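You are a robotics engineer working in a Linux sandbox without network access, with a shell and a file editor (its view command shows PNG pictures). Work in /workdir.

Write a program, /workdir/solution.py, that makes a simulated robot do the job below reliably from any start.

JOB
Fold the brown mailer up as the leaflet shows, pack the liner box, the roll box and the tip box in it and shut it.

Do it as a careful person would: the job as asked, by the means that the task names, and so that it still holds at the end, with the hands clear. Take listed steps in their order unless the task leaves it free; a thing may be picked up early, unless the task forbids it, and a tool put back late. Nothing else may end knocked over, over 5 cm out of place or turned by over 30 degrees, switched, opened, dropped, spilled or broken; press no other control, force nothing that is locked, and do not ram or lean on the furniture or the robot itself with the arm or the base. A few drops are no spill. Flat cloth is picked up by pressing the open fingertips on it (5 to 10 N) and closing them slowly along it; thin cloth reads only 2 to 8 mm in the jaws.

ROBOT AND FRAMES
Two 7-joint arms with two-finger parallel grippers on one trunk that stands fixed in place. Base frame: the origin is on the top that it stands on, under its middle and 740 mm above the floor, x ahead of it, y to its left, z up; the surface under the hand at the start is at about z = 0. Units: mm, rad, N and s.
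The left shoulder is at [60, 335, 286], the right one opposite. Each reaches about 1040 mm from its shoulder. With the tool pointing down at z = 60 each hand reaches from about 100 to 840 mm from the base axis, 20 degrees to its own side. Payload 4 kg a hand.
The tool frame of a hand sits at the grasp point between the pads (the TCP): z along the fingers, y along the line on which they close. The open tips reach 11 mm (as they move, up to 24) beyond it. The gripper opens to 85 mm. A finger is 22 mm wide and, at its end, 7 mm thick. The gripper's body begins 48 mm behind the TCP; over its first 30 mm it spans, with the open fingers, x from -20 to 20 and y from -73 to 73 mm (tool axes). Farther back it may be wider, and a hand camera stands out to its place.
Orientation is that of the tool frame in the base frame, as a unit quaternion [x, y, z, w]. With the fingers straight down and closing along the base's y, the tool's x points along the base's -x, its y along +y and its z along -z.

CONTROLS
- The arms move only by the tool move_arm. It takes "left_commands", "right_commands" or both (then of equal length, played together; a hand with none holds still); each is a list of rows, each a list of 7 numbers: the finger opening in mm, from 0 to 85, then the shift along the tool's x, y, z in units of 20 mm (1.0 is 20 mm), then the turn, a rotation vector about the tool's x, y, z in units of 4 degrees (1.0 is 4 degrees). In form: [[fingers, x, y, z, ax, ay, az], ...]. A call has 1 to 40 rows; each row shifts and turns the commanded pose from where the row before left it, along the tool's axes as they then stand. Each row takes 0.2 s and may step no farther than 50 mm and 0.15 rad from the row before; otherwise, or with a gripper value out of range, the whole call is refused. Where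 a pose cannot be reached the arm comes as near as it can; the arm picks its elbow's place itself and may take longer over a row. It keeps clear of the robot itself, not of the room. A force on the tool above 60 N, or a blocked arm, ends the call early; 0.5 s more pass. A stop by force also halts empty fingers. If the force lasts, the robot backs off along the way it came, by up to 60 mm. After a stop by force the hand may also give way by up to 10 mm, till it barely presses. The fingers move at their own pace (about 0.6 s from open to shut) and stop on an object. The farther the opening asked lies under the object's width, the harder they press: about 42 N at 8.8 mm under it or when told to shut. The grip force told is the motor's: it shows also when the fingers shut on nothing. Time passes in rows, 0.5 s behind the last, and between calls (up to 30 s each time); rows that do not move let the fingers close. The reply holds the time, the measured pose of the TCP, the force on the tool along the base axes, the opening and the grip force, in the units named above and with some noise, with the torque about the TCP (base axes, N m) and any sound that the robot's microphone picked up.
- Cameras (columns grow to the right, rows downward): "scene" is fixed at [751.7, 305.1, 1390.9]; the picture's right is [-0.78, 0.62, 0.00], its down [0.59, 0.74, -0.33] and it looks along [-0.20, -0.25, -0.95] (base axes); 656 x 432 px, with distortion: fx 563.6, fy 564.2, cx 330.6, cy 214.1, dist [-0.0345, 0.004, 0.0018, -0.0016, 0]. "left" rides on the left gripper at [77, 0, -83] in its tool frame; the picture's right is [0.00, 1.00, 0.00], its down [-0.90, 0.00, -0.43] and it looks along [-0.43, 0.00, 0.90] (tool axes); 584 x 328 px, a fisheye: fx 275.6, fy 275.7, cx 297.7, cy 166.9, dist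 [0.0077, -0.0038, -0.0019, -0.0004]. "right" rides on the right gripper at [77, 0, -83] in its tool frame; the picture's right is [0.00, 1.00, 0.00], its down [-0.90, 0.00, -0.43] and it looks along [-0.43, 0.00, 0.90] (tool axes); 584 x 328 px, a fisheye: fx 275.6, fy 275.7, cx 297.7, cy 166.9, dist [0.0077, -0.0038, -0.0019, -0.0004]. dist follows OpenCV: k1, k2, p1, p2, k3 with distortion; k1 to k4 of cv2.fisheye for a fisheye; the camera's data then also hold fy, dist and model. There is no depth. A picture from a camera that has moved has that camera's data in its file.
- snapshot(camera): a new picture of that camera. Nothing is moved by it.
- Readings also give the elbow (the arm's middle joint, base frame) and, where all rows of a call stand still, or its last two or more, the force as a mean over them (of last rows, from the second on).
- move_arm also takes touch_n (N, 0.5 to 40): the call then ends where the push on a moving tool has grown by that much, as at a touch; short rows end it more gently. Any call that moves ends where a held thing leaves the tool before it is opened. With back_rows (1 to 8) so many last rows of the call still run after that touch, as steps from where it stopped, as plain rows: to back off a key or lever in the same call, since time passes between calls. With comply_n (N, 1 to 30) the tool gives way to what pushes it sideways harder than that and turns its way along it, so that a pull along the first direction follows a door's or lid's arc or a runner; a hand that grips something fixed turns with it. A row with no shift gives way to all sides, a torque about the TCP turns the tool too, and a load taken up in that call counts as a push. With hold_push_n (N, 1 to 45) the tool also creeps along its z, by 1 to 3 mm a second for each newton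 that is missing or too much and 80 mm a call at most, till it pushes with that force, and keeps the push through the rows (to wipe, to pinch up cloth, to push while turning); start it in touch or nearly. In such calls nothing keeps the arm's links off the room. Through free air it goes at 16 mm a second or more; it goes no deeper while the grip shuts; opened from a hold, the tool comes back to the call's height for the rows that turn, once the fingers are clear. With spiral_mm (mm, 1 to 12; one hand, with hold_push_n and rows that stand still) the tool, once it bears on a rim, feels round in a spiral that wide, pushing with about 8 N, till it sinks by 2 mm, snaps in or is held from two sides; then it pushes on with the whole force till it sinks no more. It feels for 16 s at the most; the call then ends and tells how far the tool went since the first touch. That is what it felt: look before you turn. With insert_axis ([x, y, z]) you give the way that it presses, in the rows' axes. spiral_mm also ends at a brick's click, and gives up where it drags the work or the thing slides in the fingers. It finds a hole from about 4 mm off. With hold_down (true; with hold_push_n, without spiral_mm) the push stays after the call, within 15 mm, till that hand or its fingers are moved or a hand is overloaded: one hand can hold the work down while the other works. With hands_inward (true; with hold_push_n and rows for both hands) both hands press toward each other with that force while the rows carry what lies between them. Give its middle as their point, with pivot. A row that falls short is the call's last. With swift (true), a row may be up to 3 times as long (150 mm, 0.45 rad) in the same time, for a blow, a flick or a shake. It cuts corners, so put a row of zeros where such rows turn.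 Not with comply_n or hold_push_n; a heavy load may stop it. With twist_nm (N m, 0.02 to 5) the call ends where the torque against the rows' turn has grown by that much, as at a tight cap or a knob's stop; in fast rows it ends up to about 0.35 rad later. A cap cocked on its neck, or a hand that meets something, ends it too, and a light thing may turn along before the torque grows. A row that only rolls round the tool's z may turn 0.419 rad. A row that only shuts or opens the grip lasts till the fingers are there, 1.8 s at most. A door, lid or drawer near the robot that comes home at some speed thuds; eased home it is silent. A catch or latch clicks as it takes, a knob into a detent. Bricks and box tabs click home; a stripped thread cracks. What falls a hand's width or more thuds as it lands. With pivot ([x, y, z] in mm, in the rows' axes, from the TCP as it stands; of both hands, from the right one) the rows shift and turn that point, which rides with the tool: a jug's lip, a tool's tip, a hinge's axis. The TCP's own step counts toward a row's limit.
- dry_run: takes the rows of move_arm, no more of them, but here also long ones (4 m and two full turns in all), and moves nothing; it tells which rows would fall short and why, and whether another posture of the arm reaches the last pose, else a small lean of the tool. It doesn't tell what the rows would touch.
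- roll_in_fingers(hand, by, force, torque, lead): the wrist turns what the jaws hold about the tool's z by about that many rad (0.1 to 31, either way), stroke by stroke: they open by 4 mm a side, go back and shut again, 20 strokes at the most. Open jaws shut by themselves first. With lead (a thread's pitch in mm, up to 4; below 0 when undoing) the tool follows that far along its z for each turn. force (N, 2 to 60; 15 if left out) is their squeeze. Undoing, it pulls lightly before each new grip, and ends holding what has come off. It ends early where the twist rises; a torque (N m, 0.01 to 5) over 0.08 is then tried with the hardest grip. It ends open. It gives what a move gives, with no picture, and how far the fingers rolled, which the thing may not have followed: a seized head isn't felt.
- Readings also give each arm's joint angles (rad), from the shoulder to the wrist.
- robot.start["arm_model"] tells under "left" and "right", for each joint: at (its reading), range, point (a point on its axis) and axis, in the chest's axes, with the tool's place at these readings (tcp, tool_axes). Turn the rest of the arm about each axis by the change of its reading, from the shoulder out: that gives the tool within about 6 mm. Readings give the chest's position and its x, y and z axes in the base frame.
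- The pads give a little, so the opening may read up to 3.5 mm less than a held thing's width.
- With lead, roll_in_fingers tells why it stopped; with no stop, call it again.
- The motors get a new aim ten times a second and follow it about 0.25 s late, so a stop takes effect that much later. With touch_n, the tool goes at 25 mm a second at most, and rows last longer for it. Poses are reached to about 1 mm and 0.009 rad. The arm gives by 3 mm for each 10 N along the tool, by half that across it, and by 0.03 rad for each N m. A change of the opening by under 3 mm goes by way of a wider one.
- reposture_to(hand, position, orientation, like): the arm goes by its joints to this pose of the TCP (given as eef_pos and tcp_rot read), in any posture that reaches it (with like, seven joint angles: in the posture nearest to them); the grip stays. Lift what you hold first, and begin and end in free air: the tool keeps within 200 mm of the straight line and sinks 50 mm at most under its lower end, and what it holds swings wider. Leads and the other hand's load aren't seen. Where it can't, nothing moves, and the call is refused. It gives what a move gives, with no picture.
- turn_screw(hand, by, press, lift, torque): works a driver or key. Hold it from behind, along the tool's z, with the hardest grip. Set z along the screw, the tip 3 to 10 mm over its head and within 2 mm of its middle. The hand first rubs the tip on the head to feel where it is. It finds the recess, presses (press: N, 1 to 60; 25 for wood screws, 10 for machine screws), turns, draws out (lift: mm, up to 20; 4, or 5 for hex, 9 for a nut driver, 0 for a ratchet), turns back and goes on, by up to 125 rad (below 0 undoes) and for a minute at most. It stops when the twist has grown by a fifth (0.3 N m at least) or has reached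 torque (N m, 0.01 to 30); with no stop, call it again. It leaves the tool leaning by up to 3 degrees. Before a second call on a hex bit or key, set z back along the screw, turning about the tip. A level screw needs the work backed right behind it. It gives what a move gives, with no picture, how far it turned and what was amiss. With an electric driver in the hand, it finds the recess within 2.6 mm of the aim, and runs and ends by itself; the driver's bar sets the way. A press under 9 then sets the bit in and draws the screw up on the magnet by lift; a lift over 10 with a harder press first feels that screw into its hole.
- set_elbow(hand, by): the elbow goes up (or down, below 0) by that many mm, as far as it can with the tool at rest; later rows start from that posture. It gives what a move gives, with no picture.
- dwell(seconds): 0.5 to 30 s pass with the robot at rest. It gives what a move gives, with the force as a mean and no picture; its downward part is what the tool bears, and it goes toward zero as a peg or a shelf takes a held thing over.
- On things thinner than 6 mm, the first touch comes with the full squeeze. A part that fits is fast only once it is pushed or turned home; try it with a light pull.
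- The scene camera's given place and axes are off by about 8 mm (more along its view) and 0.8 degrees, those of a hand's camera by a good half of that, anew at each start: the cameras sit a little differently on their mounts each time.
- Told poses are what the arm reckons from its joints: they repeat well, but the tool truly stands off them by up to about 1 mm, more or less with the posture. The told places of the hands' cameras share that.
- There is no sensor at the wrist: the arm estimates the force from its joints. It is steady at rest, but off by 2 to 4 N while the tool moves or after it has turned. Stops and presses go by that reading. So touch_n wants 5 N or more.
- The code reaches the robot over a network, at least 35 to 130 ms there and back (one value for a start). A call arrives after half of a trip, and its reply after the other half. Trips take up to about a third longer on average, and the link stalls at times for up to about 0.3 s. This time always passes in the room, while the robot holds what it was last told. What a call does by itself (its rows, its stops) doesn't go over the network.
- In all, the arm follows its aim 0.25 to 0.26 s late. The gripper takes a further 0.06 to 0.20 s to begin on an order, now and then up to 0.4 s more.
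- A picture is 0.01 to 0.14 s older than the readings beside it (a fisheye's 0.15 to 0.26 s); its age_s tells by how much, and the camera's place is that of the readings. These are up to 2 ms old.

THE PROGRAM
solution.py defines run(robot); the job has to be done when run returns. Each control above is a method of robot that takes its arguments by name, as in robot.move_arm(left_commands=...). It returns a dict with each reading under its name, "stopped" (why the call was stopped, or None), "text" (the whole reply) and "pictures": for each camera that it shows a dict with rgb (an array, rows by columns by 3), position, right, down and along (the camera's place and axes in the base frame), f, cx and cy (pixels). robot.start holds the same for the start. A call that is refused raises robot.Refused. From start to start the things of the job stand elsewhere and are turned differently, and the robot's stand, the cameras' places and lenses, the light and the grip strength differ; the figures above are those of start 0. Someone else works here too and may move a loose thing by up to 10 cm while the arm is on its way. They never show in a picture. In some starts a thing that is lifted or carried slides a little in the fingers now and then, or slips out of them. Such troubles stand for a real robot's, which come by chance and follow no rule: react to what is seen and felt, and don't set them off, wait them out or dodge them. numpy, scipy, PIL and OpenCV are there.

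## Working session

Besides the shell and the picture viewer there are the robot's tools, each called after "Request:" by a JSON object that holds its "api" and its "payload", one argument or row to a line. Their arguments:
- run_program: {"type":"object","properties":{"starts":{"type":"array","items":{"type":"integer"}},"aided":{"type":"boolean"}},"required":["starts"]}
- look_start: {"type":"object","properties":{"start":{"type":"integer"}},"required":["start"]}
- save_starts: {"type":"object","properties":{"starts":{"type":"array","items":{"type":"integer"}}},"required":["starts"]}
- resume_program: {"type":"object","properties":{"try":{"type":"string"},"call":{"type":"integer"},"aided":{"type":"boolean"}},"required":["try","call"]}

Start 0 reads:
t: 0.0
left_eef_pos: [437.6, 140.3, 298.2]
left_tcp_rot: [0.0, 1.0, 0.0, 0.0]
left_contact_force: [0.0, 0.0, 0.0]
left_moment: [0.0, 0.0, 0.0]
left_finger_gap: 85.1
left_grip_force: 0.1
left_joint angles: [-0.01, 0.36, -0.668, 1.529, 0.227, 1.332, 2.461]
left_elbow: [204.1, 338.0, 681.2]
right_eef_pos: [476.7, -261.4, 288.5]
right_tcp_rot: [0.001, 1.0, 0.0, 0.001]
right_contact_force: [0.0, 0.0, 0.0]
right_moment: [0.0, 0.0, 0.0]
right_finger_gap: 85.1
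right_grip_force: 0.1
right_joint angles: [-0.63, 0.668, -1.405, 1.546, 0.661, 1.485, 2.346]
right_elbow: [260.1, -489.1, 620.2]
chest position: [0.1, -0.1, 285.6]
chest axes: [[1.0, 0.0, 0.0], [0.0, 1.0, 0.0], [0.0, 0.0, 1.0]]
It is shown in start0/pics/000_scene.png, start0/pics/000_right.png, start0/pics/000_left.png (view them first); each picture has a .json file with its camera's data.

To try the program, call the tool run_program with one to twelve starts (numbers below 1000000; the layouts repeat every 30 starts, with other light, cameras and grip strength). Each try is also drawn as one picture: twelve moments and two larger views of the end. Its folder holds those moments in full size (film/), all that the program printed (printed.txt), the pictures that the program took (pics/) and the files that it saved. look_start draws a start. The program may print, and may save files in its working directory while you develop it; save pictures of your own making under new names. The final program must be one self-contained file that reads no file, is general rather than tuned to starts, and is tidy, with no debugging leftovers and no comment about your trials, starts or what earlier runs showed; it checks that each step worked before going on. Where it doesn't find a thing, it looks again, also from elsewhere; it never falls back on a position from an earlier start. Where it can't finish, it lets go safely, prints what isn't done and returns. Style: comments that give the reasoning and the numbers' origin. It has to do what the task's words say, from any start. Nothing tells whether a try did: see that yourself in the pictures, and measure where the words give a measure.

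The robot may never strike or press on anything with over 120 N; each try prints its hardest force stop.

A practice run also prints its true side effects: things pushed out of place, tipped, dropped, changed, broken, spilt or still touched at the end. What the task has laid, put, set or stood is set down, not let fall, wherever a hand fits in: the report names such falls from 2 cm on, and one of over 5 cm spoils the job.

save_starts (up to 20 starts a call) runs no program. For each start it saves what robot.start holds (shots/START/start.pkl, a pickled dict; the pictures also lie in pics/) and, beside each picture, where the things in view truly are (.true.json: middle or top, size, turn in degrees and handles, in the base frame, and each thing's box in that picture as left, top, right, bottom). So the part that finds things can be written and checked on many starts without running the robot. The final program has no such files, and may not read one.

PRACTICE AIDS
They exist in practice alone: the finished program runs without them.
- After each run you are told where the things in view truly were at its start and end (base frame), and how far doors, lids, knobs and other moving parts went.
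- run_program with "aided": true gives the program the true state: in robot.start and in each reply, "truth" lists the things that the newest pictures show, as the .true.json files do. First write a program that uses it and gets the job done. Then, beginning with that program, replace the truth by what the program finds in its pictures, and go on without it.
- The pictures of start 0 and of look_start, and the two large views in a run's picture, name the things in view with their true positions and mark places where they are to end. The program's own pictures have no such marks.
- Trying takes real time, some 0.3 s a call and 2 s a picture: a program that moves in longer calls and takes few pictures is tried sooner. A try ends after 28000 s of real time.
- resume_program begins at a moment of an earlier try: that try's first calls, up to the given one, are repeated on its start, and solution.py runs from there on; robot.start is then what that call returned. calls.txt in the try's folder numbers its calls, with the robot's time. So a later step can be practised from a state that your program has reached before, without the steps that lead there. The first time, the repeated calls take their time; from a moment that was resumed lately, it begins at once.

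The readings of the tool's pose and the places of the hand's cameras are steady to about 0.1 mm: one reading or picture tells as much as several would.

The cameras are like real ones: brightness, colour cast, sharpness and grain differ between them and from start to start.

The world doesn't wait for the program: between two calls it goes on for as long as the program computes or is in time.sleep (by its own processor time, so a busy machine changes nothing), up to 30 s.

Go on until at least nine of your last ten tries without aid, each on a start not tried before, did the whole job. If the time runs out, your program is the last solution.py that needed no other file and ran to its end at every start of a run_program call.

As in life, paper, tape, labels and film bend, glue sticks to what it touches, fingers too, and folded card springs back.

```bash
cd /workdir; ls -laR . | head -60; cat start0/pics/*.json; nproc; free -g; python3 -c "import cv2, scipy, numpy; print(cv2.__version__, scipy.__version__, numpy.__version__)"
```

```text
.:
total 16
drwxr-xr-x  4 agent agent 4096 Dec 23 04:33 .
drwxr-xr-x 22 root  root  4096 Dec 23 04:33 ..
drwxr-xr-x  2 agent agent 4096 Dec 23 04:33 pics
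drwxr-xr-x  3 agent agent 4096 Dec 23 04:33 start0

./pics:
total 8
drwxr-xr-x 2 agent agent 4096 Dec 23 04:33 .
drwxr-xr-x 4 agent agent 4096 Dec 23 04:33 ..

./start0:
total 12
drwxr-xr-x 3 agent agent 4096 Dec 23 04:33 .
drwxr-xr-x 4 agent agent 4096 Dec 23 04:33 ..
drwxr-xr-x 2 agent agent 4096 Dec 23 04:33 pics

./start0/pics:
total 872
drwxr-xr-x 2 agent agent   4096 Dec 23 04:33 .
drwxr-xr-x 3 agent agent   4096 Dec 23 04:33 ..
-rw-r--r-- 1 agent agent    269 Jan  1  1970 000_left.json
-rw-r--r-- 1 agent agent 236640 Jan  1  1970 000_left.png
-rw-r--r-- 1 agent agent    271 Jan  1  1970 000_right.json
-rw-r--r-- 1 agent agent 282153 Jan  1  1970 000_right.png
-rw-r--r-- 1 agent agent    273 Jan  1  1970 000_scene.json
-rw-r--r-- 1 agent agent 352138 Jan  1  1970 000_scene.png
{"position": [360.4, 140.7, 381.4], "right": [0.0028, 1.0, -0.0009], "down": [0.9024, -0.0023, 0.431], "along": [0.431, -0.002, -0.9024], "f": 275.6, "cx": 297.7, "cy": 166.9, "fy": 275.7, "dist": [0.0077, -0.0038, -0.0019, -0.0004], "model": "fisheye", "age_s": 0.199}{"position": [399.0, -261.8, 370.5], "right": [0.0042, 1.0, -0.0001], "down": [0.9014, -0.0037, 0.4329], "along": [0.4329, -0.0019, -0.9014], "f": 275.6, "cx": 297.7, "cy": 166.9, "fy": 275.7, "dist": [0.0077, -0.0038, -0.0019, -0.0004], "model": "fisheye", "age_s": 0.2}{"position": [751.7, 305.1, 1390.9], "right": [-0.7834, 0.6216, 0.0], "down": [0.5878, 0.7408, -0.3252], "along": [-0.2021, -0.2547, -0.9457], "f": 563.6, "cx": 330.6, "cy": 214.1, "fy": 564.2, "dist": [-0.0345, 0.004, 0.0018, -0.0016, 0], "model": "radial", "age_s": 0.05}2
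               total        used        free      shared  buff/cache   available
Mem:               3           0           3           0           0           3
Swap:              0           0           0
4.12.0 1.16.1 2.3.5
```

View /workdir/start0/pics/000_scene.png

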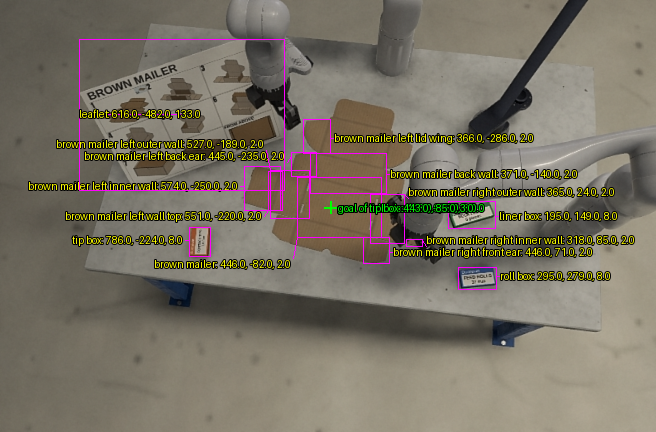

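View /workdir/start0/pics/000_left.png

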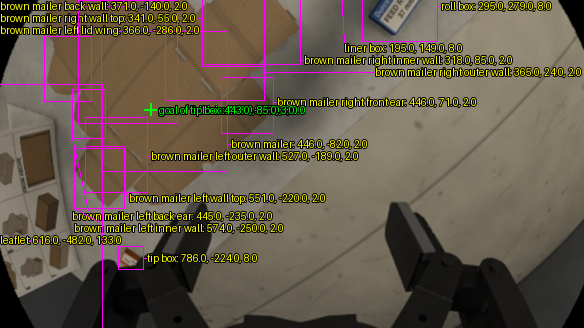

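View /workdir/start0/pics/000_right.png

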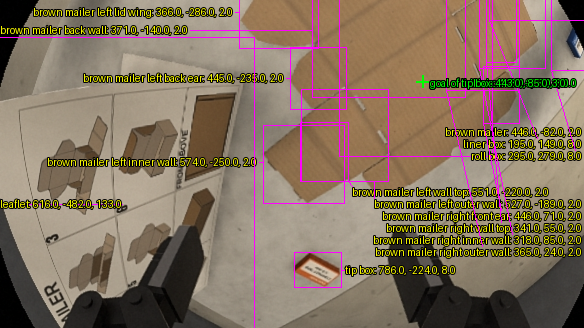

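Request:
{"api": "save_starts", "payload": {
  "starts": [0,1,2,3,4,5,6,7,8,9,10,11,12,13,14,15,16,17,18,19]
}}

```text
shots/0: start.pkl, pics/000_scene.true.json, pics/000_right.true.json, pics/000_left.true.json
shots/1: start.pkl, pics/000_scene.true.json, pics/000_right.true.json, pics/000_left.true.json
shots/2: start.pkl, pics/000_scene.true.json, pics/000_right.true.json, pics/000_left.true.json
shots/3: start.pkl, pics/000_scene.true.json, pics/000_right.true.json, pics/000_left.true.json
shots/4: start.pkl, pics/000_scene.true.json, pics/000_right.true.json, pics/000_left.true.json
shots/5: start.pkl, pics/000_scene.true.json, pics/000_right.true.json, pics/000_left.true.json
shots/6: start.pkl, pics/000_scene.true.json, pics/000_right.true.json, pics/000_left.true.json
shots/7: start.pkl, pics/000_scene.true.json, pics/000_right.true.json, pics/000_left.true.json
shots/8: start.pkl, pics/000_scene.true.json, pics/000_right.true.json, pics/000_left.true.json
shots/9: start.pkl, pics/000_scene.true.json, pics/000_right.true.json, pics/000_left.true.json
shots/10: start.pkl, pics/000_scene.true.json, pics/000_right.true.json, pics/000_left.true.json
shots/11: start.pkl, pics/000_scene.true.json, pics/000_right.true.json, pics/000_left.true.json
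shots/12: start.pkl, pics/000_scene.true.json, pics/000_right.true.json, pics/000_left.true.json
shots/13: start.pkl, pics/000_scene.true.json, pics/000_right.true.json, pics/000_left.true.json
shots/14: start.pkl, pics/000_scene.true.json, pics/000_right.true.json, pics/000_left.true.json
shots/15: start.pkl, pics/000_scene.true.json, pics/000_right.true.json, pics/000_left.true.json
shots/16: start.pkl, pics/000_scene.true.json, pics/000_right.true.json, pics/000_left.true.json
shots/17: start.pkl, pics/000_scene.true.json, pics/000_right.true.json, pics/000_left.true.json
shots/18: start.pkl, pics/000_scene.true.json, pics/000_right.true.json, pics/000_left.true.json
shots/19: start.pkl, pics/000_scene.true.json, pics/000_right.true.json, pics/000_left.true.json
```

```bash
cd /workdir; ls shots/0 shots/0/pics; python3 -c "
import json
for c in ['scene']:
    d=json.load(open(f'shots/0/pics/000_{c}.true.json'))
    for t in (d if isinstance(d,list) else d.items()): print(t)
import pickle
s=pickle.load(open('shots/0/start.pkl','rb'))
for k,v in s.items():
    if k!='pictures': print(k, v)
print(s['pictures'].keys(), s['pictures']['scene'].keys())
"
```

```text
shots/0:
pics
start.pkl

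shots/0/pics:
000_left.json
000_left.png
000_left.true.json
000_right.json
000_right.png
000_right.true.json
000_scene.json
000_scene.png
000_scene.true.json
('time_s', 0.0)
('things', [{'name': 'brown mailer', 'centre': [446.0, -82.0, 2.0], 'size': [196.0, 118.0, 3.0], 'yaw': 127.0, 'tilt': 0, 'foot_top_z': [0.0, 3.0], 'box': [297, 177, 381, 237]}, {'name': 'liner box', 'centre': [195.0, 149.0, 8.0], 'size': [110.0, 40.0, 16.0], 'yaw': 158.0, 'tilt': 0, 'foot_top_z': [0.0, 16.0], 'box': [448, 201, 495, 228]}, {'name': 'brown mailer inside', 'top': [443.0, -85.0, 3.0], 'size': [152.0, 91.0], 'yaw': 127.0}, {'name': 'roll box', 'centre': [295.0, 279.0, 8.0], 'size': [85.0, 44.0, 16.0], 'yaw': 147.0, 'tilt': 0, 'foot_top_z': [0.0, 16.0], 'box': [458, 267, 496, 289]}, {'name': 'tip box', 'centre': [786.0, -224.0, 8.0], 'size': [75.0, 46.0, 16.0], 'yaw': -128.0, 'tilt': 0, 'foot_top_z': [0.0, 16.0], 'box': [189, 227, 210, 256]}, {'name': 'brown mailer left back ear', 'centre': [445.0, -235.0, 2.0], 'handles': [[461.0, -249.0, 2.0]], 'moves': 'turns', 'axis': [-0.8, -0.61, 0.0], 'pivot': [428.0, -216.0, 2.0], 'now': 0.0, 'shut_open': [90.0, 0.0], 'box': [291, 152, 316, 176]}, {'name': 'brown mailer left wall top', 'centre': [551.0, -220.0, 2.0], 'moves': 'turns', 'axis': [-0.8, -0.61, 0.0], 'pivot': [548.0, -217.0, 2.0], 'now': 0.0, 'shut_open': [90.0, 0.0], 'box': [268, 171, 282, 210]}, {'name': 'brown mailer left outer wall', 'centre': [527.0, -189.0, 2.0], 'moves': 'turns', 'axis': [-0.8, -0.61, 0.0], 'pivot': [505.0, -161.0, 2.0], 'now': -0.0, 'shut_open': [90.0, 0.0], 'box': [270, 170, 309, 218]}, {'name': 'brown mailer left inner wall', 'centre': [574.0, -250.0, 2.0], 'handles': [[590.0, -272.0, 2.0]], 'moves': 'turns', 'axis': [-0.8, -0.61, 0.0], 'pivot': [553.0, -222.0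, 2.0], 'now': 0.0, 'shut_open': [90.0, 0.0], 'box': [244, 166, 280, 210]}, {'name': 'brown mailer right front ear', 'centre': [446.0, 71.0, 2.0], 'handles': [[431.0, 85.0, 2.0]], 'moves': 'turns', 'axis': [0.8, 0.61, 0.0], 'pivot': [464.0, 51.0, 2.0], 'now': -0.0, 'shut_open': [90.0, 0.0], 'box': [363, 237, 389, 263]}, {'name': 'brown mailer left lid wing', 'centre': [366.0, -286.0, 2.0], 'handles': [[373.0, -315.0, 2.0]], 'moves': 'turns', 'axis': [-0.8, -0.61, 0.0], 'pivot': [351.0, -264.0, 2.0], 'now': 0.0, 'shut_open': [90.0, 0.0], 'box': [303, 119, 330, 153]}, {'name': 'brown mailer right wall top', 'centre': [341.0, 55.0, 2.0], 'moves': 'turns', 'axis': [0.8, 0.61, 0.0], 'pivot': [343.0, 52.0, 2.0], 'now': 0.0, 'shut_open': [90.0, 0.0]}, {'name': 'brown mailer right inner wall', 'centre': [318.0, 85.0, 2.0], 'handles': [[301.0, 107.0, 2.0]], 'moves': 'turns', 'axis': [0.8, 0.61, 0.0], 'pivot': [339.0, 58.0, 2.0], 'now': 0.0, 'shut_open': [90.0, 0.0], 'box': [406, 239, 422, 246]}, {'name': 'brown mailer right outer wall', 'centre': [365.0, 24.0, 2.0], 'moves': 'turns', 'axis': [0.8, 0.61, 0.0], 'pivot': [386.0, -4.0, 2.0], 'now': -0.0, 'shut_open': [90.0, 0.0], 'box': [370, 194, 404, 243]}, {'name': 'leaflet', 'centre': [616.0, -482.0, 133.0], 'size': [420.0, 193.0, 265.0], 'yaw': 163.0, 'tilt': 0, 'foot_top_z': [0.0, 265.0], 'box': [79, 39, 284, 190]}, {'name': 'brown mailer back wall', 'centre': [371.0, -140.0, 2.0], 'moves': 'turns', 'axis': [-0.61, 0.8, 0.0], 'pivot': [399.0, -118.0, 2.0], 'now': -0.0, 'shut_open': [90.0, 0.0], 'box': [310, 153, 386, 193]}])
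stopped None
text t: 0.0
left_eef_pos: [437.6, 140.3, 298.2]
left_tcp_rot: [0.0, 1.0, 0.0, 0.0]
left_contact_force: [0.0, 0.0, 0.0]
left_moment: [0.0, 0.0, 0.0]
left_finger_gap: 85.1
left_grip_force: 0.1
left_joint angles: [-0.01, 0.36, -0.668, 1.529, 0.227, 1.332, 2.461]
left_elbow: [204.1, 338.0, 681.2]
right_eef_pos: [476.7, -261.4, 288.5]
right_tcp_rot: [0.001, 1.0, 0.0, 0.001]
right_contact_force: [0.0, 0.0, 0.0]
right_moment: [0.0, 0.0, 0.0]
right_finger_gap: 85.1
right_grip_force: 0.1
right_joint angles: [-0.63, 0.668, -1.405, 1.546, 0.661, 1.485, 2.346]
right_elbow: [260.1, -489.1, 620.2]
chest position: [0.1, -0.1, 285.6]
chest axes: [[1.0, 0.0, 0.0], [0.0, 1.0, 0.0], [0.0, 0.0, 1.0]]
t 0.0
left_eef_pos [437.6, 140.3, 298.2]
left_tcp_rot [0.0, 1.0, 0.0, 0.0]
left_contact_force [0.0, 0.0, 0.0]
left_moment [0.0, 0.0, 0.0]
left_finger_gap 85.1
left_grip_force 0.1
left_joint angles [-0.01, 0.36, -0.668, 1.529, 0.227, 1.332, 2.461]
left_elbow [204.1, 338.0, 681.2]
right_eef_pos [476.7, -261.4, 288.5]
right_tcp_rot [0.001, 1.0, 0.0, 0.001]
right_contact_force [0.0, 0.0, 0.0]
right_moment [0.0, 0.0, 0.0]
right_finger_gap 85.1
right_grip_force 0.1
right_joint angles [-0.63, 0.668, -1.405, 1.546, 0.661, 1.485, 2.346]
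right_elbow [260.1, -489.1, 620.2]
chest position [0.1, -0.1, 285.6]
chest axes [[1.0, 0.0, 0.0], [0.0, 1.0, 0.0], [0.0, 0.0, 1.0]]
arm_model {'left': {'at': [-0.01012, 0.36006, -0.66881, 1.52926, 0.22654, 1.33099, 2.46039], 'range': [[-3.05433, 3.05433], [-2.19911, 2.19911], [-3.05433, 3.05433], [0.03491, 2.53073], [-3.05433, 3.05433], [-2.04204, 2.04204], [-3.05433, 3.05433]], 'point': [[60.0, 330.0, -128.3], [59.9, 335.4, 0.0], [134.0, 342.5, 196.9], [204.4, 338.2, 395.2], [358.0, 205.6, 347.1], [437.9, 140.7, 322.0], [437.7, 140.5, 154.6]], 'axis': [[0.0, 0.0, -1.0], [-0.0102, 0.9999, 0.0], [0.3522, 0.0036, 0.9359], [0.5724, 0.7904, -0.2184], [0.7545, -0.6119, -0.2373], [0.6299, 0.7767, -0.0003], [0.0, -0.0004, -1.0]], 'slides': [False, False, False, False, False, False, False], 'tcp': [437.7, 140.4, 12.5], 'tool_axes': [[-1.0, 0.0001, 0.0], [0.0001, 1.0, -0.0004], [0.0, -0.0004, -1.0]]}, 'right': {'at': [-0.62971, 0.66759, -1.40464, 1.54584, 0.66078, 1.48615, 2.3452], 'range': [[-3.05433, 3.05433], [-2.19911, 2.19911], [-3.05433, 3.05433], [0.03491, 2.53073], [-3.05433, 3.05433], [-2.04204, 2.04204], [-3.05433, 3.05433]], 'point': [[60.0, -330.0, -128.3], [56.8, -334.3, 0.0], [158.4, -416.2, 165.2], [260.3, -489.2, 334.3], [402.4, -337.1, 321.0], [476.2, -261.7, 312.2], [476.4, -261.5, 144.8]], 'axis': [[0.0, 0.0, 1.0], [0.5889, 0.8082, 0.0], [-0.5004, 0.3646, -0.7853], [-0.5286, 0.5897, 0.6106], [-0.698, -0.7113, 0.0828], [-0.7138, 0.7003, -0.0013], [-0.0022, -0.0004, 1.0]], 'slides': [False, False, False, False, False, False, False], 'tcp': [476.7, -261.4, 2.7], 'tool_axes': [[-1.0, 0.0014, -0.0022], [0.0014, 1.0, 0.0004], [0.0022, 0.0004, -1.0]]}}
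dict_keys(['scene', 'right', 'left']) dict_keys(['position', 'right', 'down', 'along', 'f', 'cx', 'cy', 'fy', 'dist', 'model', 'age_s', 'rgb'])
```

Request:
{"api": "save_starts", "payload": {
  "starts": [20,21,22,23,24,25,26,27,28,29]
}}

```text
shots/20: start.pkl, pics/000_scene.true.json, pics/000_right.true.json, pics/000_left.true.json
shots/21: start.pkl, pics/000_scene.true.json, pics/000_right.true.json, pics/000_left.true.json
shots/22: start.pkl, pics/000_scene.true.json, pics/000_right.true.json, pics/000_left.true.json
shots/23: start.pkl, pics/000_scene.true.json, pics/000_right.true.json, pics/000_left.true.json
shots/24: start.pkl, pics/000_scene.true.json, pics/000_right.true.json, pics/000_left.true.json
shots/25: start.pkl, pics/000_scene.true.json, pics/000_right.true.json, pics/000_left.true.json
shots/26: start.pkl, pics/000_scene.true.json, pics/000_right.true.json, pics/000_left.true.json
shots/27: start.pkl, pics/000_scene.true.json, pics/000_right.true.json, pics/000_left.true.json
shots/28: start.pkl, pics/000_scene.true.json, pics/000_right.true.json, pics/000_left.true.json
shots/29: start.pkl, pics/000_scene.true.json, pics/000_right.true.json, pics/000_left.true.json
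```

```bash
cd /workdir; mkdir -p v; python3 -c "
import json,pickle,cv2,numpy as np
for i in range(30):
    T={}
    for c in ['scene','left','right']:
        for t in json.load(open(f'shots/{i}/pics/000_{c}.true.json'))['things']: T[t['name']]=t
    s=pickle.load(open(f'shots/{i}/start.pkl','rb'))
    print(i, ' | '.join(f\"{n.split()[0]} {T[n]['centre'][:2]} {T[n]['size']} {T[n]['yaw']}\".replace('.0','') for n in ['brown mailer','liner box','roll box','tip box','leaflet'] if n in T), [n for n in T if 'mailer' not in n and n not in ['liner box','roll box','tip box','leaflet']])
    print('    ', s['left_eef_pos'], s['right_eef_pos'], s['pictures']['scene']['position'], s['chest position'], s['pictures']['scene']['rgb'].shape, s['pictures']['left']['rgb'].shape)
ims=[cv2.imread(f'shots/{i}/pics/000_scene.png') for i in range(30)]
for k in range(5):
    g=np.vstack([np.hstack([cv2.resize(ims[k*6+r*2+c],(656,432)) for c in range(2)]) for r in range(3)])
    cv2.imwrite(f'v/grid{k}.png',g)
"
```

```text
0 brown [446, -82] [196, 118, 3] 127 | liner [195, 149] [110, 40, 16] 158 | roll [295, 279] [85, 44, 16] 147 | tip [786, -224] [75, 46, 16] -128 | leaflet [616, -482] [420, 193, 265] 163 []
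     [437.6, 140.3, 298.2] [476.7, -261.4, 288.5] [ 751.7  305.1 1390.9] [0.1, -0.1, 285.6] (432, 656, 3) (328, 584, 3)
1 brown [485, -69] [196, 118, 3] 108 | liner [282, 117] [110, 40, 16] -31 | roll [190, 224] [85, 44, 16] -11 | tip [753, -335] [75, 46, 16] -122 []
     [439.1, 135.1, 297.2] [427.0, -170.6, 277.6] [ 563.2  367.2 1367.9] [0.0, 0.1, 285.7] (432, 656, 3) (328, 584, 3)
2 brown [339, 5] [196, 118, 3] 137 | liner [281, 309] [110, 40, 16] -13 | roll [44, 179] [85, 44, 16] -31 | tip [692, -251] [75, 46, 16] 47 []
     [498.8, 336.7, 307.2] [433.0, -154.5, 262.7] [ 737.8  259.7 1119.5] [-0.0, -0.1, 285.9] (432, 656, 3) (328, 584, 3)
3 brown [354, -222] [196, 118, 3] 89 | liner [233, 77] [110, 40, 16] -12 | roll [379, 158] [85, 44, 16] -86 | tip [261, -588] [75, 46, 16] 21 []
     [374.9, -33.6, 339.9] [389.9, -491.2, 339.9] [ 623.1 -485.3 1419.5] [-0.1, 0.2, 285.7] (432, 656, 3) (328, 584, 3)
4 brown [393, -9] [196, 118, 3] 168 | liner [49, 141] [110, 40, 16] 178 | roll [219, 239] [85, 44, 16] 96 | tip [663, -253] [75, 46, 16] 125 []
     [393.1, 238.0, 309.3] [424.1, -178.2, 331.4] [ 667.2  114.9 1106.1] [-0.0, -0.1, 285.9] (432, 656, 3) (328, 584, 3)
5 brown [404, 22] [196, 118, 3] 121 | liner [126, 104] [110, 40, 16] -166 | roll [217, 256] [85, 44, 16] -87 | tip [710, -156] [75, 46, 16] -100 []
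     [404.1, 218.3, 281.5] [432.3, -155.1, 256.4] [ 656.9   34.  1111.1] [0.1, -0.2, 285.9] (432, 656, 3) (328, 584, 3)
6 brown [414, -127] [196, 118, 3] 145 | liner [183, 171] [110, 40, 16] 65 | roll [110, -41] [85, 44, 16] -137 | tip [682, -257] [75, 46, 16] 100 []
     [541.1, 51.9, 302.1] [355.7, -291.2, 341.2] [ 502.8   38.7 1143.9] [0.1, -0.0, 285.6] (432, 656, 3) (328, 584, 3)
7 brown [474, -1] [196, 118, 3] 139 | liner [236, 302] [110, 40, 16] -36 | roll [157, 83] [85, 44, 16] -26 | tip [754, -184] [75, 46, 16] 104 []
     [460.7, 288.4, 275.4] [431.2, -157.7, 325.4] [ 648.1  141.8 1180.8] [-0.1, 0.1, 285.8] (432, 656, 3) (328, 584, 3)
8 brown [395, 87] [196, 118, 3] 150 | liner [179, 329] [110, 40, 16] 44 | roll [108, 94] [85, 44, 16] 88 | tip [659, -103] [75, 46, 16] -139 []
     [506.6, 370.7, 286.9] [448.8, -100.7, 297.5] [ 694.    87.8 1131.2] [-0.1, -0.0, 285.8] (432, 656, 3) (328, 584, 3)
9 brown [493, -22] [196, 118, 3] 90 | liner [203, 329] [110, 40, 16] 93 | roll [274, 229] [85, 44, 16] -147 | tip [685, -145] [75, 46, 16] -156 []
     [513.0, 321.9, 238.6] [447.7, -103.1, 271.7] [ 694.3  159.2 1136.3] [0.0, -0.0, 285.9] (432, 656, 3) (328, 584, 3)
10 brown [465, -42] [196, 118, 3] 44 | liner [71, 118] [110, 40, 16] 22 | roll [192, 316] [85, 44, 16] 73 | tip [633, -209] [75, 46, 16] -43 | leaflet [484, -512] [420, 193, 265] 143 []
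     [484.5, 246.8, 278.4] [489.7, -235.0, 278.0] [ 833.3 -119.  1077.7] [-0.1, -0.2, 286.0] (432, 656, 3) (328, 584, 3)
11 brown [369, -13] [196, 118, 3] 115 | liner [121, 201] [110, 40, 16] -179 | roll [225, 287] [85, 44, 16] -65 | tip [806, -302] [75, 46, 16] -6 []
     [463.4, 284.7, 303.2] [428.7, -165.8, 305.4] [ 737.6  157.4 1096.6] [-0.1, 0.1, 285.7] (432, 656, 3) (328, 584, 3)
12 brown [434, -169] [196, 118, 3] 143 | liner [317, 144] [110, 40, 16] 165 | roll [133, -33] [85, 44, 16] 31 | tip [551, -423] [75, 46, 16] -148 []
     [459.3, 23.2, 249.1] [412.6, -429.9, 279.4] [ 660.9  -92.5 1178.2] [-0.2, -0.0, 285.8] (432, 656, 3) (328, 584, 3)
13 brown [418, -52] [196, 118, 3] 170 | liner [114, 187] [110, 40, 16] 36 | roll [336, 153] [85, 44, 16] -147 | tip [729, -257] [75, 46, 16] 43 []
     [418.9, 190.7, 326.5] [478.2, -258.9, 290.5] [ 827.7 -117.1 1137. ] [0.0, -0.1, 286.0] (432, 656, 3) (328, 584, 3)
14 brown [413, -12] [196, 118, 3] 152 | liner [74, 179] [110, 40, 16] -87 | roll [249, 207] [85, 44, 16] -47 | tip [786, -144] [75, 46, 16] -60 []
     [496.5, 223.0, 282.0] [366.6, -84.9, 341.5] [ 641.   148.7 1150.1] [0.1, 0.1, 285.8] (432, 656, 3) (328, 584, 3)
15 brown [461, -206] [196, 118, 3] 59 | liner [460, 267] [110, 40, 16] -120 | roll [371, 94] [85, 44, 16] -50 | tip [504, -520] [75, 46, 16] -146 []
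     [457.8, 44.6, 231.6] [436.5, -389.5, 340.6] [ 699.2 -125.1 1185.7] [0.1, -0.0, 285.9] (432, 656, 3) (328, 584, 3)
16 brown [433, -4] [196, 118, 3] 167 | liner [147, 247] [110, 40, 16] 6 | roll [136, 10] [85, 44, 16] -66 | tip [685, -275] [75, 46, 16] -131 []
     [499.0, 215.8, 250.3] [422.5, -182.0, 268.8] [ 705.6  188.8 1135.4] [0.0, 0.0, 285.7] (432, 656, 3) (328, 584, 3)
17 brown [430, -117] [196, 118, 3] 34 | liner [163, 234] [110, 40, 16] 147 | roll [91, 179] [85, 44, 16] 135 | tip [788, -206] [75, 46, 16] -67 []
     [427.9, 168.2, 249.2] [421.5, -184.2, 260.0] [ 809.9  146.6 1467. ] [0.1, -0.1, 285.8] (432, 656, 3) (328, 584, 3)
18 brown [418, -176] [196, 118, 3] 104 | liner [163, 22] [110, 40, 16] 106 | roll [221, 116] [85, 44, 16] -77 | tip [723, -428] [75, 46, 16] -26 | leaflet [498, -649] [420, 193, 265] 148 []
     [543.1, -15.8, 289.9] [438.2, -380.6, 279.0] [ 795.  -225.5 1044.5] [-0.0, 0.0, 286.0] (432, 656, 3) (328, 584, 3)
19 brown [257, -190] [196, 118, 3] 72 | liner [440, 20] [110, 40, 16] -120 | roll [372, 153] [85, 44, 16] -29 | tip [280, -626] [75, 46, 16] -42 []
     [376.3, -6.8, 242.2] [495.6, -564.6, 259.8] [ 1548.6 -1612.   1521.2] [-0.0, -0.1, 285.9] (432, 656, 3) (328, 584, 3)
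20 brown [318, -115] [196, 118, 3] -114 | liner [179, 309] [110, 40, 16] -124 | roll [246, 234] [85, 44, 16] 46 | tip [611, -369] [75, 46, 16] 38 []
     [444.6, 118.2, 304.7] [498.6, -216.3, 301.1] [ 619.8  263.7 1519.9] [0.1, -0.2, 285.8] (432, 656, 3) (328, 584, 3)
21 brown [416, 159] [196, 118, 3] 130 | liner [39, 121] [110, 40, 16] 95 | roll [192, 385] [85, 44, 16] 0 | tip [668, -297] [75, 46, 16] 50 []
     [559.1, 466.9, 232.5] [376.2, -1.1, 234.0] [ 577.4  206.1 1166.5] [0.0, -0.1, 285.8] (432, 656, 3) (328, 584, 3)
22 brown [480, 46] [196, 118, 3] 172 | liner [245, 307] [110, 40, 16] -42 | roll [72, 147] [85, 44, 16] 101 | tip [721, -230] [75, 46, 16] 168 []
     [406.8, 213.3, 339.1] [448.7, -101.3, 279.1] [ 677.3   20.5 1186.8] [-0.0, -0.0, 286.0] (432, 656, 3) (328, 584, 3)
23 brown [509, -80] [196, 118, 3] 120 | liner [172, 30] [110, 40, 16] 78 | roll [95, 165] [85, 44, 16] 154 | tip [754, -200] [75, 46, 16] -105 []
     [518.8, 161.2, 234.7] [480.2, -255.9, 251.1] [ 906.3   45.7 1112.7] [0.0, 0.1, 286.0] (432, 656, 3) (328, 584, 3)
24 brown [451, -105] [196, 118, 3] 116 | liner [201, 265] [110, 40, 16] -122 | roll [357, 197] [85, 44, 16] -59 | tip [715, -273] [75, 46, 16] -97 []
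     [438.8, 136.2, 325.9] [415.7, -197.9, 271.4] [ 606.9  246.5 1140.7] [0.0, -0.1, 285.8] (432, 656, 3) (328, 584, 3)
25 brown [437, -50] [196, 118, 3] 103 | liner [135, 132] [110, 40, 16] 178 | roll [188, 348] [85, 44, 16] -142 | tip [738, -267] [75, 46, 16] -22 []
     [419.8, 186.9, 321.3] [424.8, -176.9, 272.8] [ 743.7  139.3 1461.7] [-0.0, 0.1, 285.7] (432, 656, 3) (328, 584, 3)
26 brown [481, -153] [196, 118, 3] 111 | liner [304, 103] [110, 40, 16] -91 | roll [516, 52] [85, 44, 16] -158 | tip [442, -582] [75, 46, 16] -135 []
     [542.2, 20.7, 319.1] [496.3, -491.2, 305.2] [ 602.5  -92.6 1090.6] [0.1, -0.1, 285.8] (432, 656, 3) (328, 584, 3)
27 brown [315, -7] [196, 118, 3] -126 | liner [215, 253] [110, 40, 16] -14 | roll [52, 146] [85, 44, 16] 5 | tip [642, -301] [75, 46, 16] 150 []
     [430.4, 161.7, 274.7] [493.7, -226.4, 240.9] [1137.5 -153.3  878.9] [-0.0, 0.0, 285.7] (432, 656, 3) (328, 584, 3)
28 brown [496, -21] [196, 118, 3] 144 | liner [200, 25] [110, 40, 16] 67 | roll [187, 276] [85, 44, 16] -15 | tip [758, -259] [75, 46, 16] -159 []
     [434.7, 149.4, 314.8] [435.0, -148.2, 314.9] [ 738.2  115.4 1108.8] [0.1, -0.2, 285.8] (432, 656, 3) (328, 584, 3)
29 brown [391, -6] [196, 118, 3] 170 | liner [178, 243] [110, 40, 16] -19 | roll [373, 245] [85, 44, 16] -6 | tip [710, -311] [75, 46, 16] -115 []
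     [556.8, 346.5, 257.8] [444.5, -117.8, 299.9] [1009.7   74.  1395.6] [-0.0, -0.1, 285.8] (432, 656, 3) (328, 584, 3)
```

View /workdir/v/grid0.png

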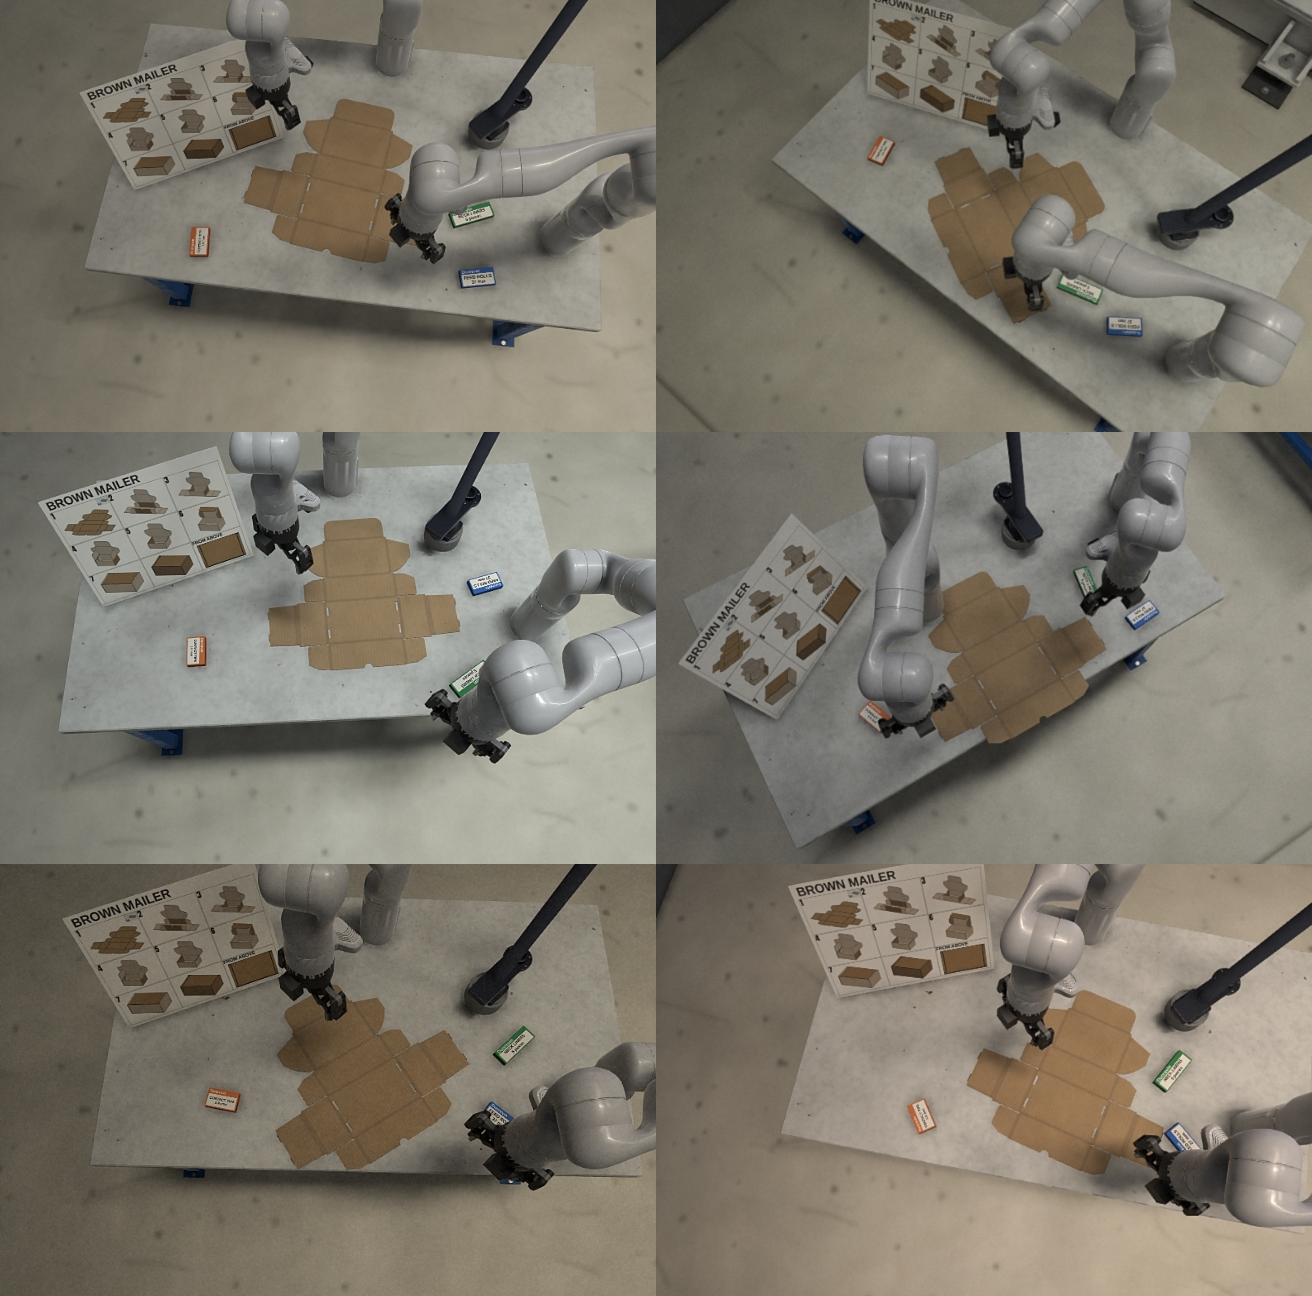

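View /workdir/v/grid3.png

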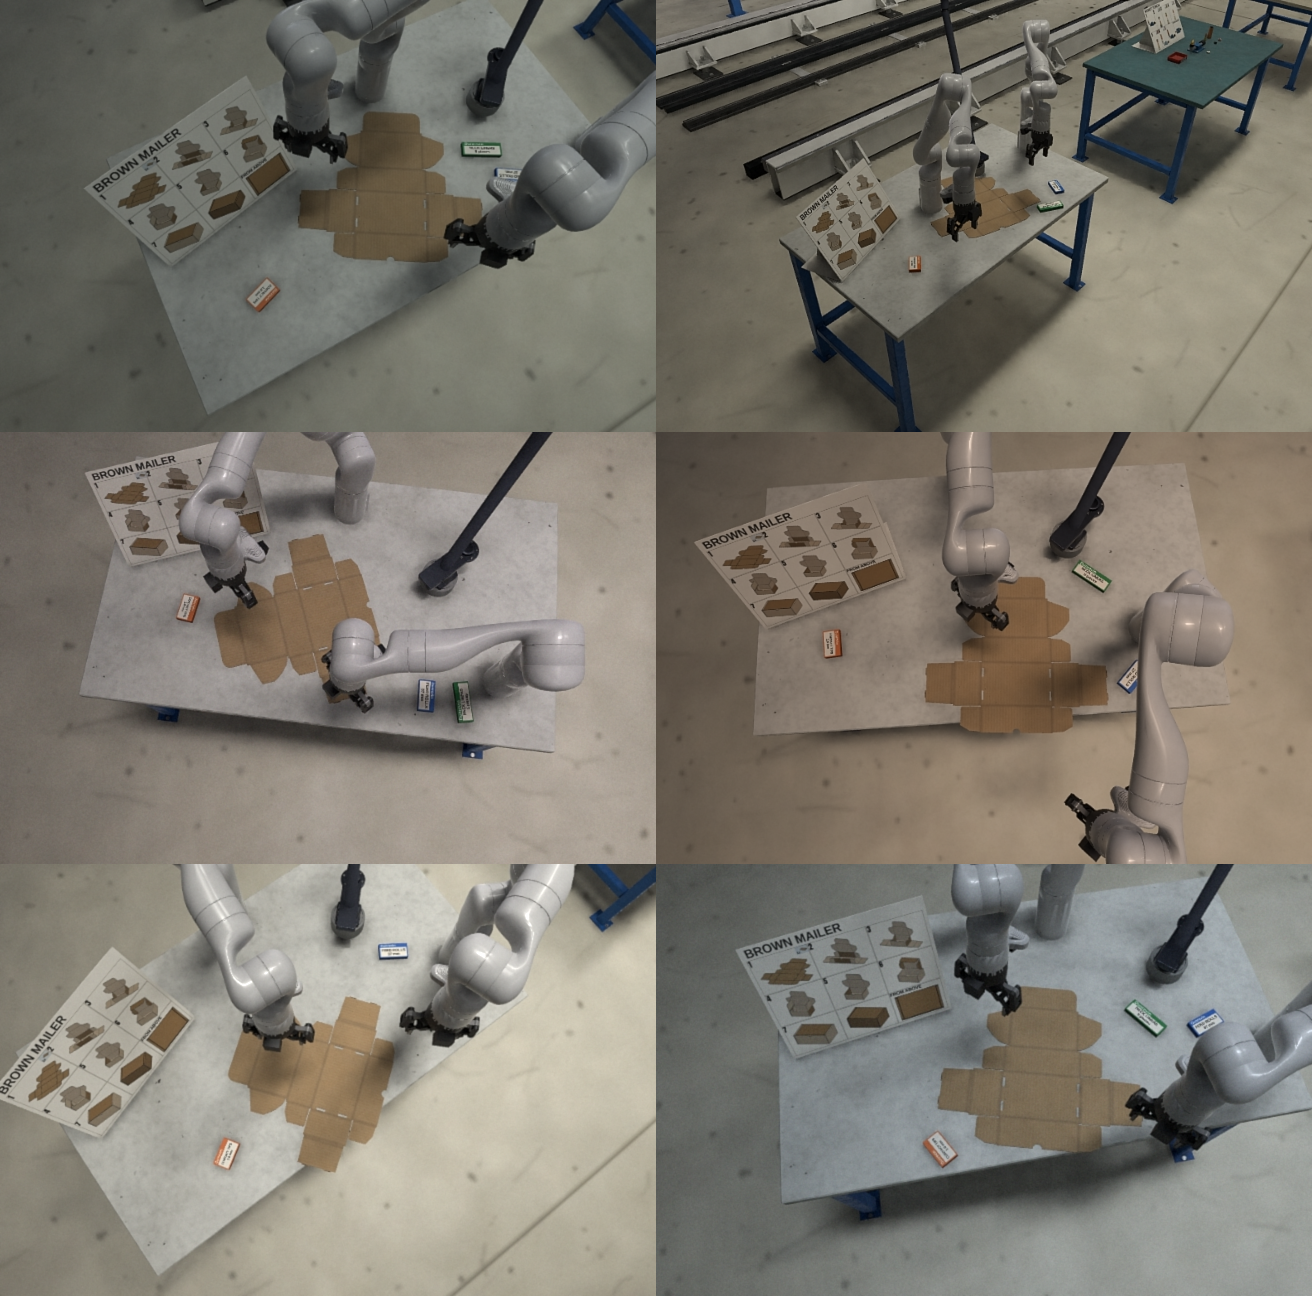

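View /workdir/v/grid4.png

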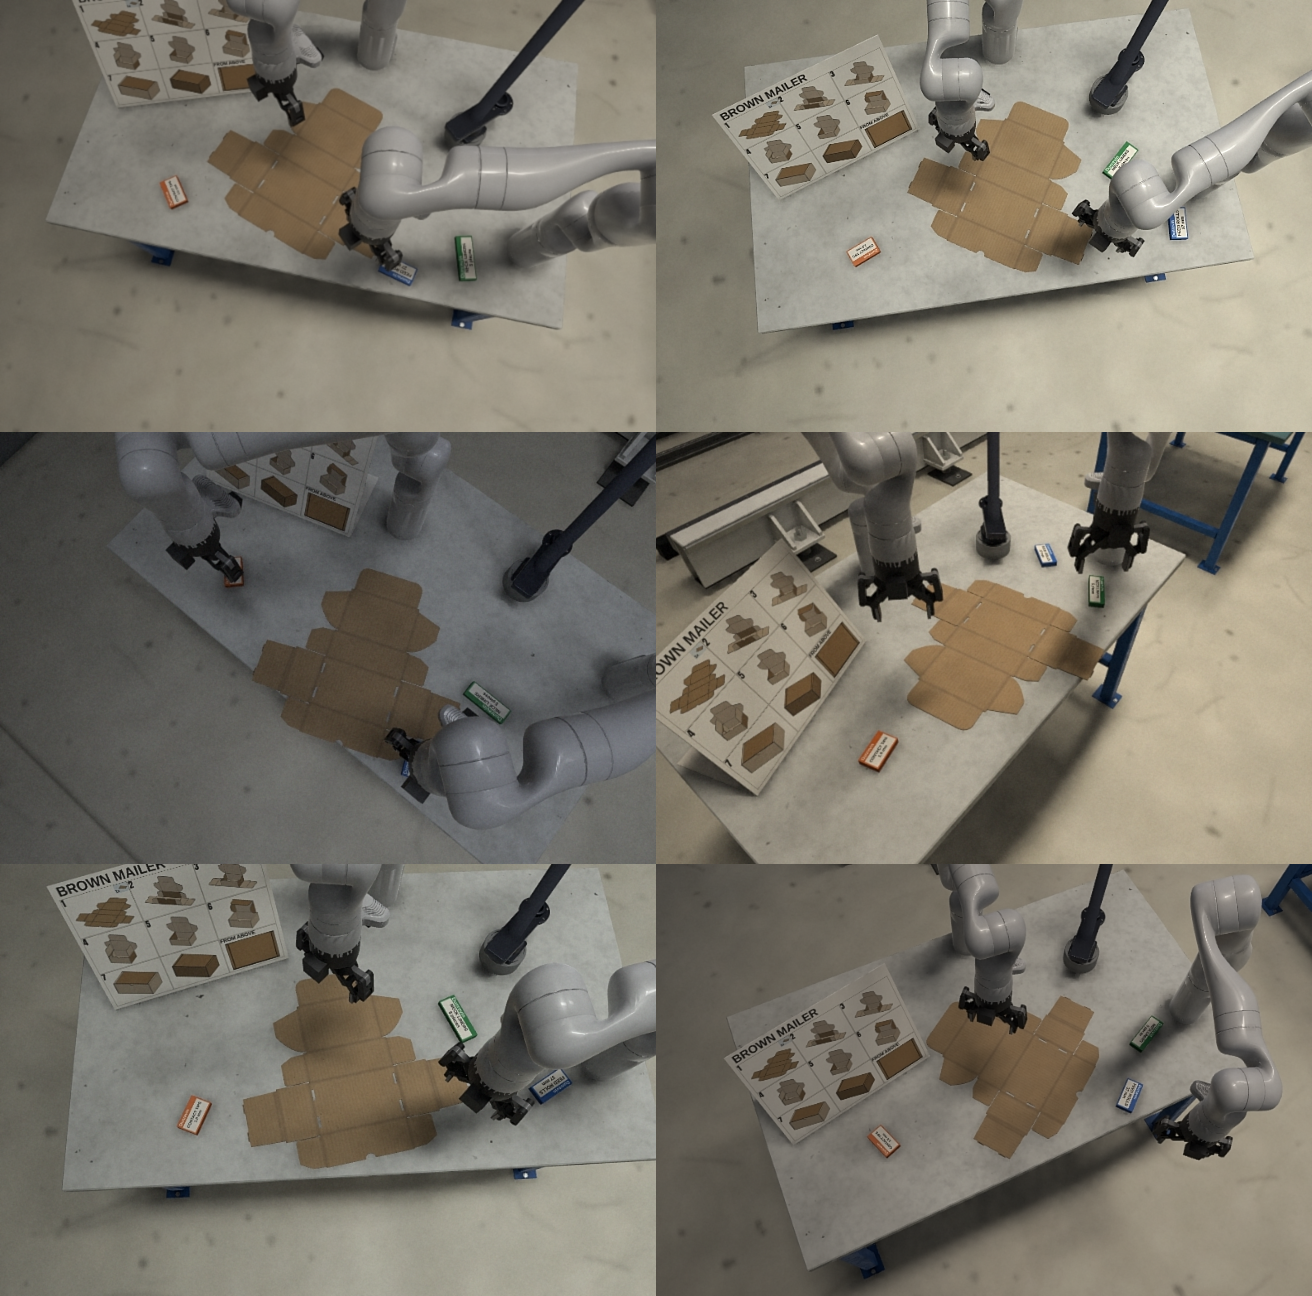

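```bash
cd /workdir; cat > geo0.py <<'E'
import json,numpy as np,collections
acc=collections.defaultdict(lambda: collections.defaultdict(list))
for i in range(30):
    T={}
    for c in ['scene','left','right']:
        for t in json.load(open(f'shots/{i}/pics/000_{c}.true.json'))['things']: T[t['name']]=t
    m=T['brown mailer']; c=np.array(m['centre']); a=np.radians(m['yaw'])
    R=np.array([[np.cos(a),-np.sin(a),0],[np.sin(a),np.cos(a),0],[0,0,1]])
    c[2]=0
    for n,t in T.items():
        if 'mailer' not in n: continue
        for k in ['centre','top','pivot']:
            if k in t: acc[n][k].append(R.T@(np.array(t[k])-c))
        if 'handles' in t: acc[n]['h'].append(R.T@(np.array(t['handles'][0])-c))
        if 'axis' in t: acc[n]['axis'].append(R.T@np.array(t['axis']))
        if 'shut_open' in t: acc[n]['so'].append(np.array(t['shut_open']+[t['now']]))
        if 'size' in t: acc[n]['size'].append(np.array(t['size']))
for n,d in sorted(acc.items()):
    print(n,len(list(d.values())[0]))
    for k,v in d.items(): print('    ',k,np.round(np.mean(v,0),1),np.round(np.std(v,0),1))
E
python3 geo0.py
```

```text
brown mailer 30
     centre [0. 0. 2.] [0. 0. 0.]
     size [196. 118.   3.] [0. 0. 0.]
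brown mailer back wall 26
     centre [ 0.  94.7  2. ] [0.7 0.4 0. ]
     pivot [-0.1 59.1  2. ] [0.4 0.4 0. ]
     axis [1. 0. 0.] [0. 0. 0.]
     so [90.  0.  0.] [0. 0. 0.]
brown mailer front wall 20
     centre [ -0.  -94.2   2. ] [0.6 0.4 0. ]
     pivot [ -0.1 -58.9   2. ] [0.6 0.4 0. ]
     axis [-1. -0.  0.] [0. 0. 0.]
     so [90.  0.  0.] [0. 0. 0.]
brown mailer inside 30
     top [0. 4. 3.] [0.3 0.4 0. ]
     size [152.  91.] [0. 0.]
brown mailer left back ear 27
     centre [-121.4   93.     2. ] [0.6 0.7 0. ]
     pivot [-95.   95.1   2. ] [0.7 0.6 0. ]
     h [-142.    89.2    2. ] [0.6 0.8 0. ]
     axis [-0.  1.  0.] [0. 0. 0.]
     so [90.  0.  0.] [0. 0. 0.]
brown mailer left front ear 21
     centre [-121.3  -93.1    2. ] [0.5 0.7 0. ]
     pivot [-95.  -95.2   2. ] [0.6 0.6 0. ]
     h [-142.   -89.2    2. ] [0.6 0.8 0. ]
     axis [-0.  1.  0.] [0. 0. 0.]
     so [90.  0.  0.] [0. 0. 0.]
brown mailer left inner wall 19
     centre [-2.11e+02 -2.00e-01  2.00e+00] [0.3 1.1 0. ]
     pivot [-1.76e+02 -1.00e-01  2.00e+00] [0.4 0.9 0. ]
     h [-2.382e+02 -2.000e-01  2.000e+00] [0.4 1.1 0. ]
     axis [-0.  1.  0.] [0. 0. 0.]
     so [90.  0.  0.] [0. 0. 0.]
brown mailer left lid wing 25
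     centre [-113.7  187.3    2. ] [1.  0.5 0. ]
     pivot [-87.1 185.7   2. ] [1.  0.5 0. ]
     h [-141.2  198.6    2. ] [1.1 0.8 0. ]
     axis [-0.  1.  0.] [0. 0. 0.]
     so [90.  0.  0.] [0. 0. 0.]
brown mailer left outer wall 27
     centre [-1.34e+02 -1.00e-01  2.00e+00] [0.4 0.8 0. ]
     pivot [-98.3   0.    2. ] [0.4 0.6 0. ]
     axis [-0.  1.  0.] [0. 0. 0.]
     so [90.  0.  0.] [0. 0. 0.]
brown mailer left wall top 22
     centre [-1.728e+02  1.000e-01  2.000e+00] [0.3 0.8 0. ]
     pivot [-169.3   -0.     2. ] [0.3 0.8 0. ]
     axis [-0.  1.  0.] [0. 0. 0.]
     so [90.  0.  0.] [0. 0. 0.]
brown mailer lid 23
     centre [-1.000e-01  1.876e+02  2.000e+00] [1.1 0.3 0. ]
     pivot [ -0.  130.1   2. ] [0.7 0.3 0. ]
     axis [1. 0. 0.] [0. 0. 0.]
     so [90.  0.  0.] [0. 0. 0.]
brown mailer right back ear 16
     centre [121.3  93.3   2. ] [0.5 0.9 0. ]
     pivot [94.8 95.3  2. ] [0.7 0.7 0. ]
     h [141.9  89.5   2. ] [0.5 1.  0. ]
     axis [ 0. -1.  0.] [0. 0. 0.]
     so [90.  0.  0.] [0. 0. 0.]
brown mailer right front ear 22
     centre [121.6 -93.    2. ] [0.5 0.9 0. ]
     pivot [ 95.1 -95.1   2. ] [0.6 0.6 0. ]
     h [142.2 -89.1   2. ] [0.5 0.8 0. ]
     axis [ 0. -1.  0.] [0. 0. 0.]
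     so [90.  0.  0.] [0. 0. 0.]
brown mailer right inner wall 16
     centre [210.9   0.4   2. ] [0.4 1.2 0. ]
     pivot [176.2   0.4   2. ] [0.4 1.  0. ]
     h [238.4   0.4   2. ] [0.4 1.3 0. ]
     axis [ 0. -1.  0.] [0. 0. 0.]
     so [90.  0.  0.] [0. 0. 0.]
brown mailer right lid wing 15
     centre [113.4 187.6   2. ] [1.  0.8 0. ]
     pivot [ 87.  185.9   2. ] [1.  0.5 0. ]
     h [140.8 198.9   2. ] [1.  0.9 0. ]
     axis [ 0. -1.  0.] [0. 0. 0.]
     so [90.  0.  0.] [0. 0. 0.]
brown mailer right outer wall 15
     centre [134.    0.4   2. ] [0.3 0.7 0. ]
     pivot [98.4  0.3  2. ] [0.4 0.6 0. ]
     axis [ 0. -1.  0.] [0. 0. 0.]
     so [90.  0.  0.] [0. 0. 0.]
brown mailer right wall top 17
     centre [173.    0.4   2. ] [0.3 1.  0. ]
     pivot [169.4   0.4   2. ] [0.5 0.8 0. ]
     axis [ 0. -1.  0.] [0. 0. 0.]
     so [90.  0.  0.] [0. 0. 0.]
brown mailer tuck flap 16
     centre [ -0.3 276.7   2. ] [1.4 0.5 0. ]
     pivot [-1.000e-01  2.446e+02  2.000e+00] [1.4 0.3 0. ]
     h [-2.000e-01  3.008e+02  2.000e+00] [1.4 0.3 0. ]
     axis [1. 0. 0.] [0. 0. 0.]
     so [90.  0.  0.] [0. 0. 0.]
```

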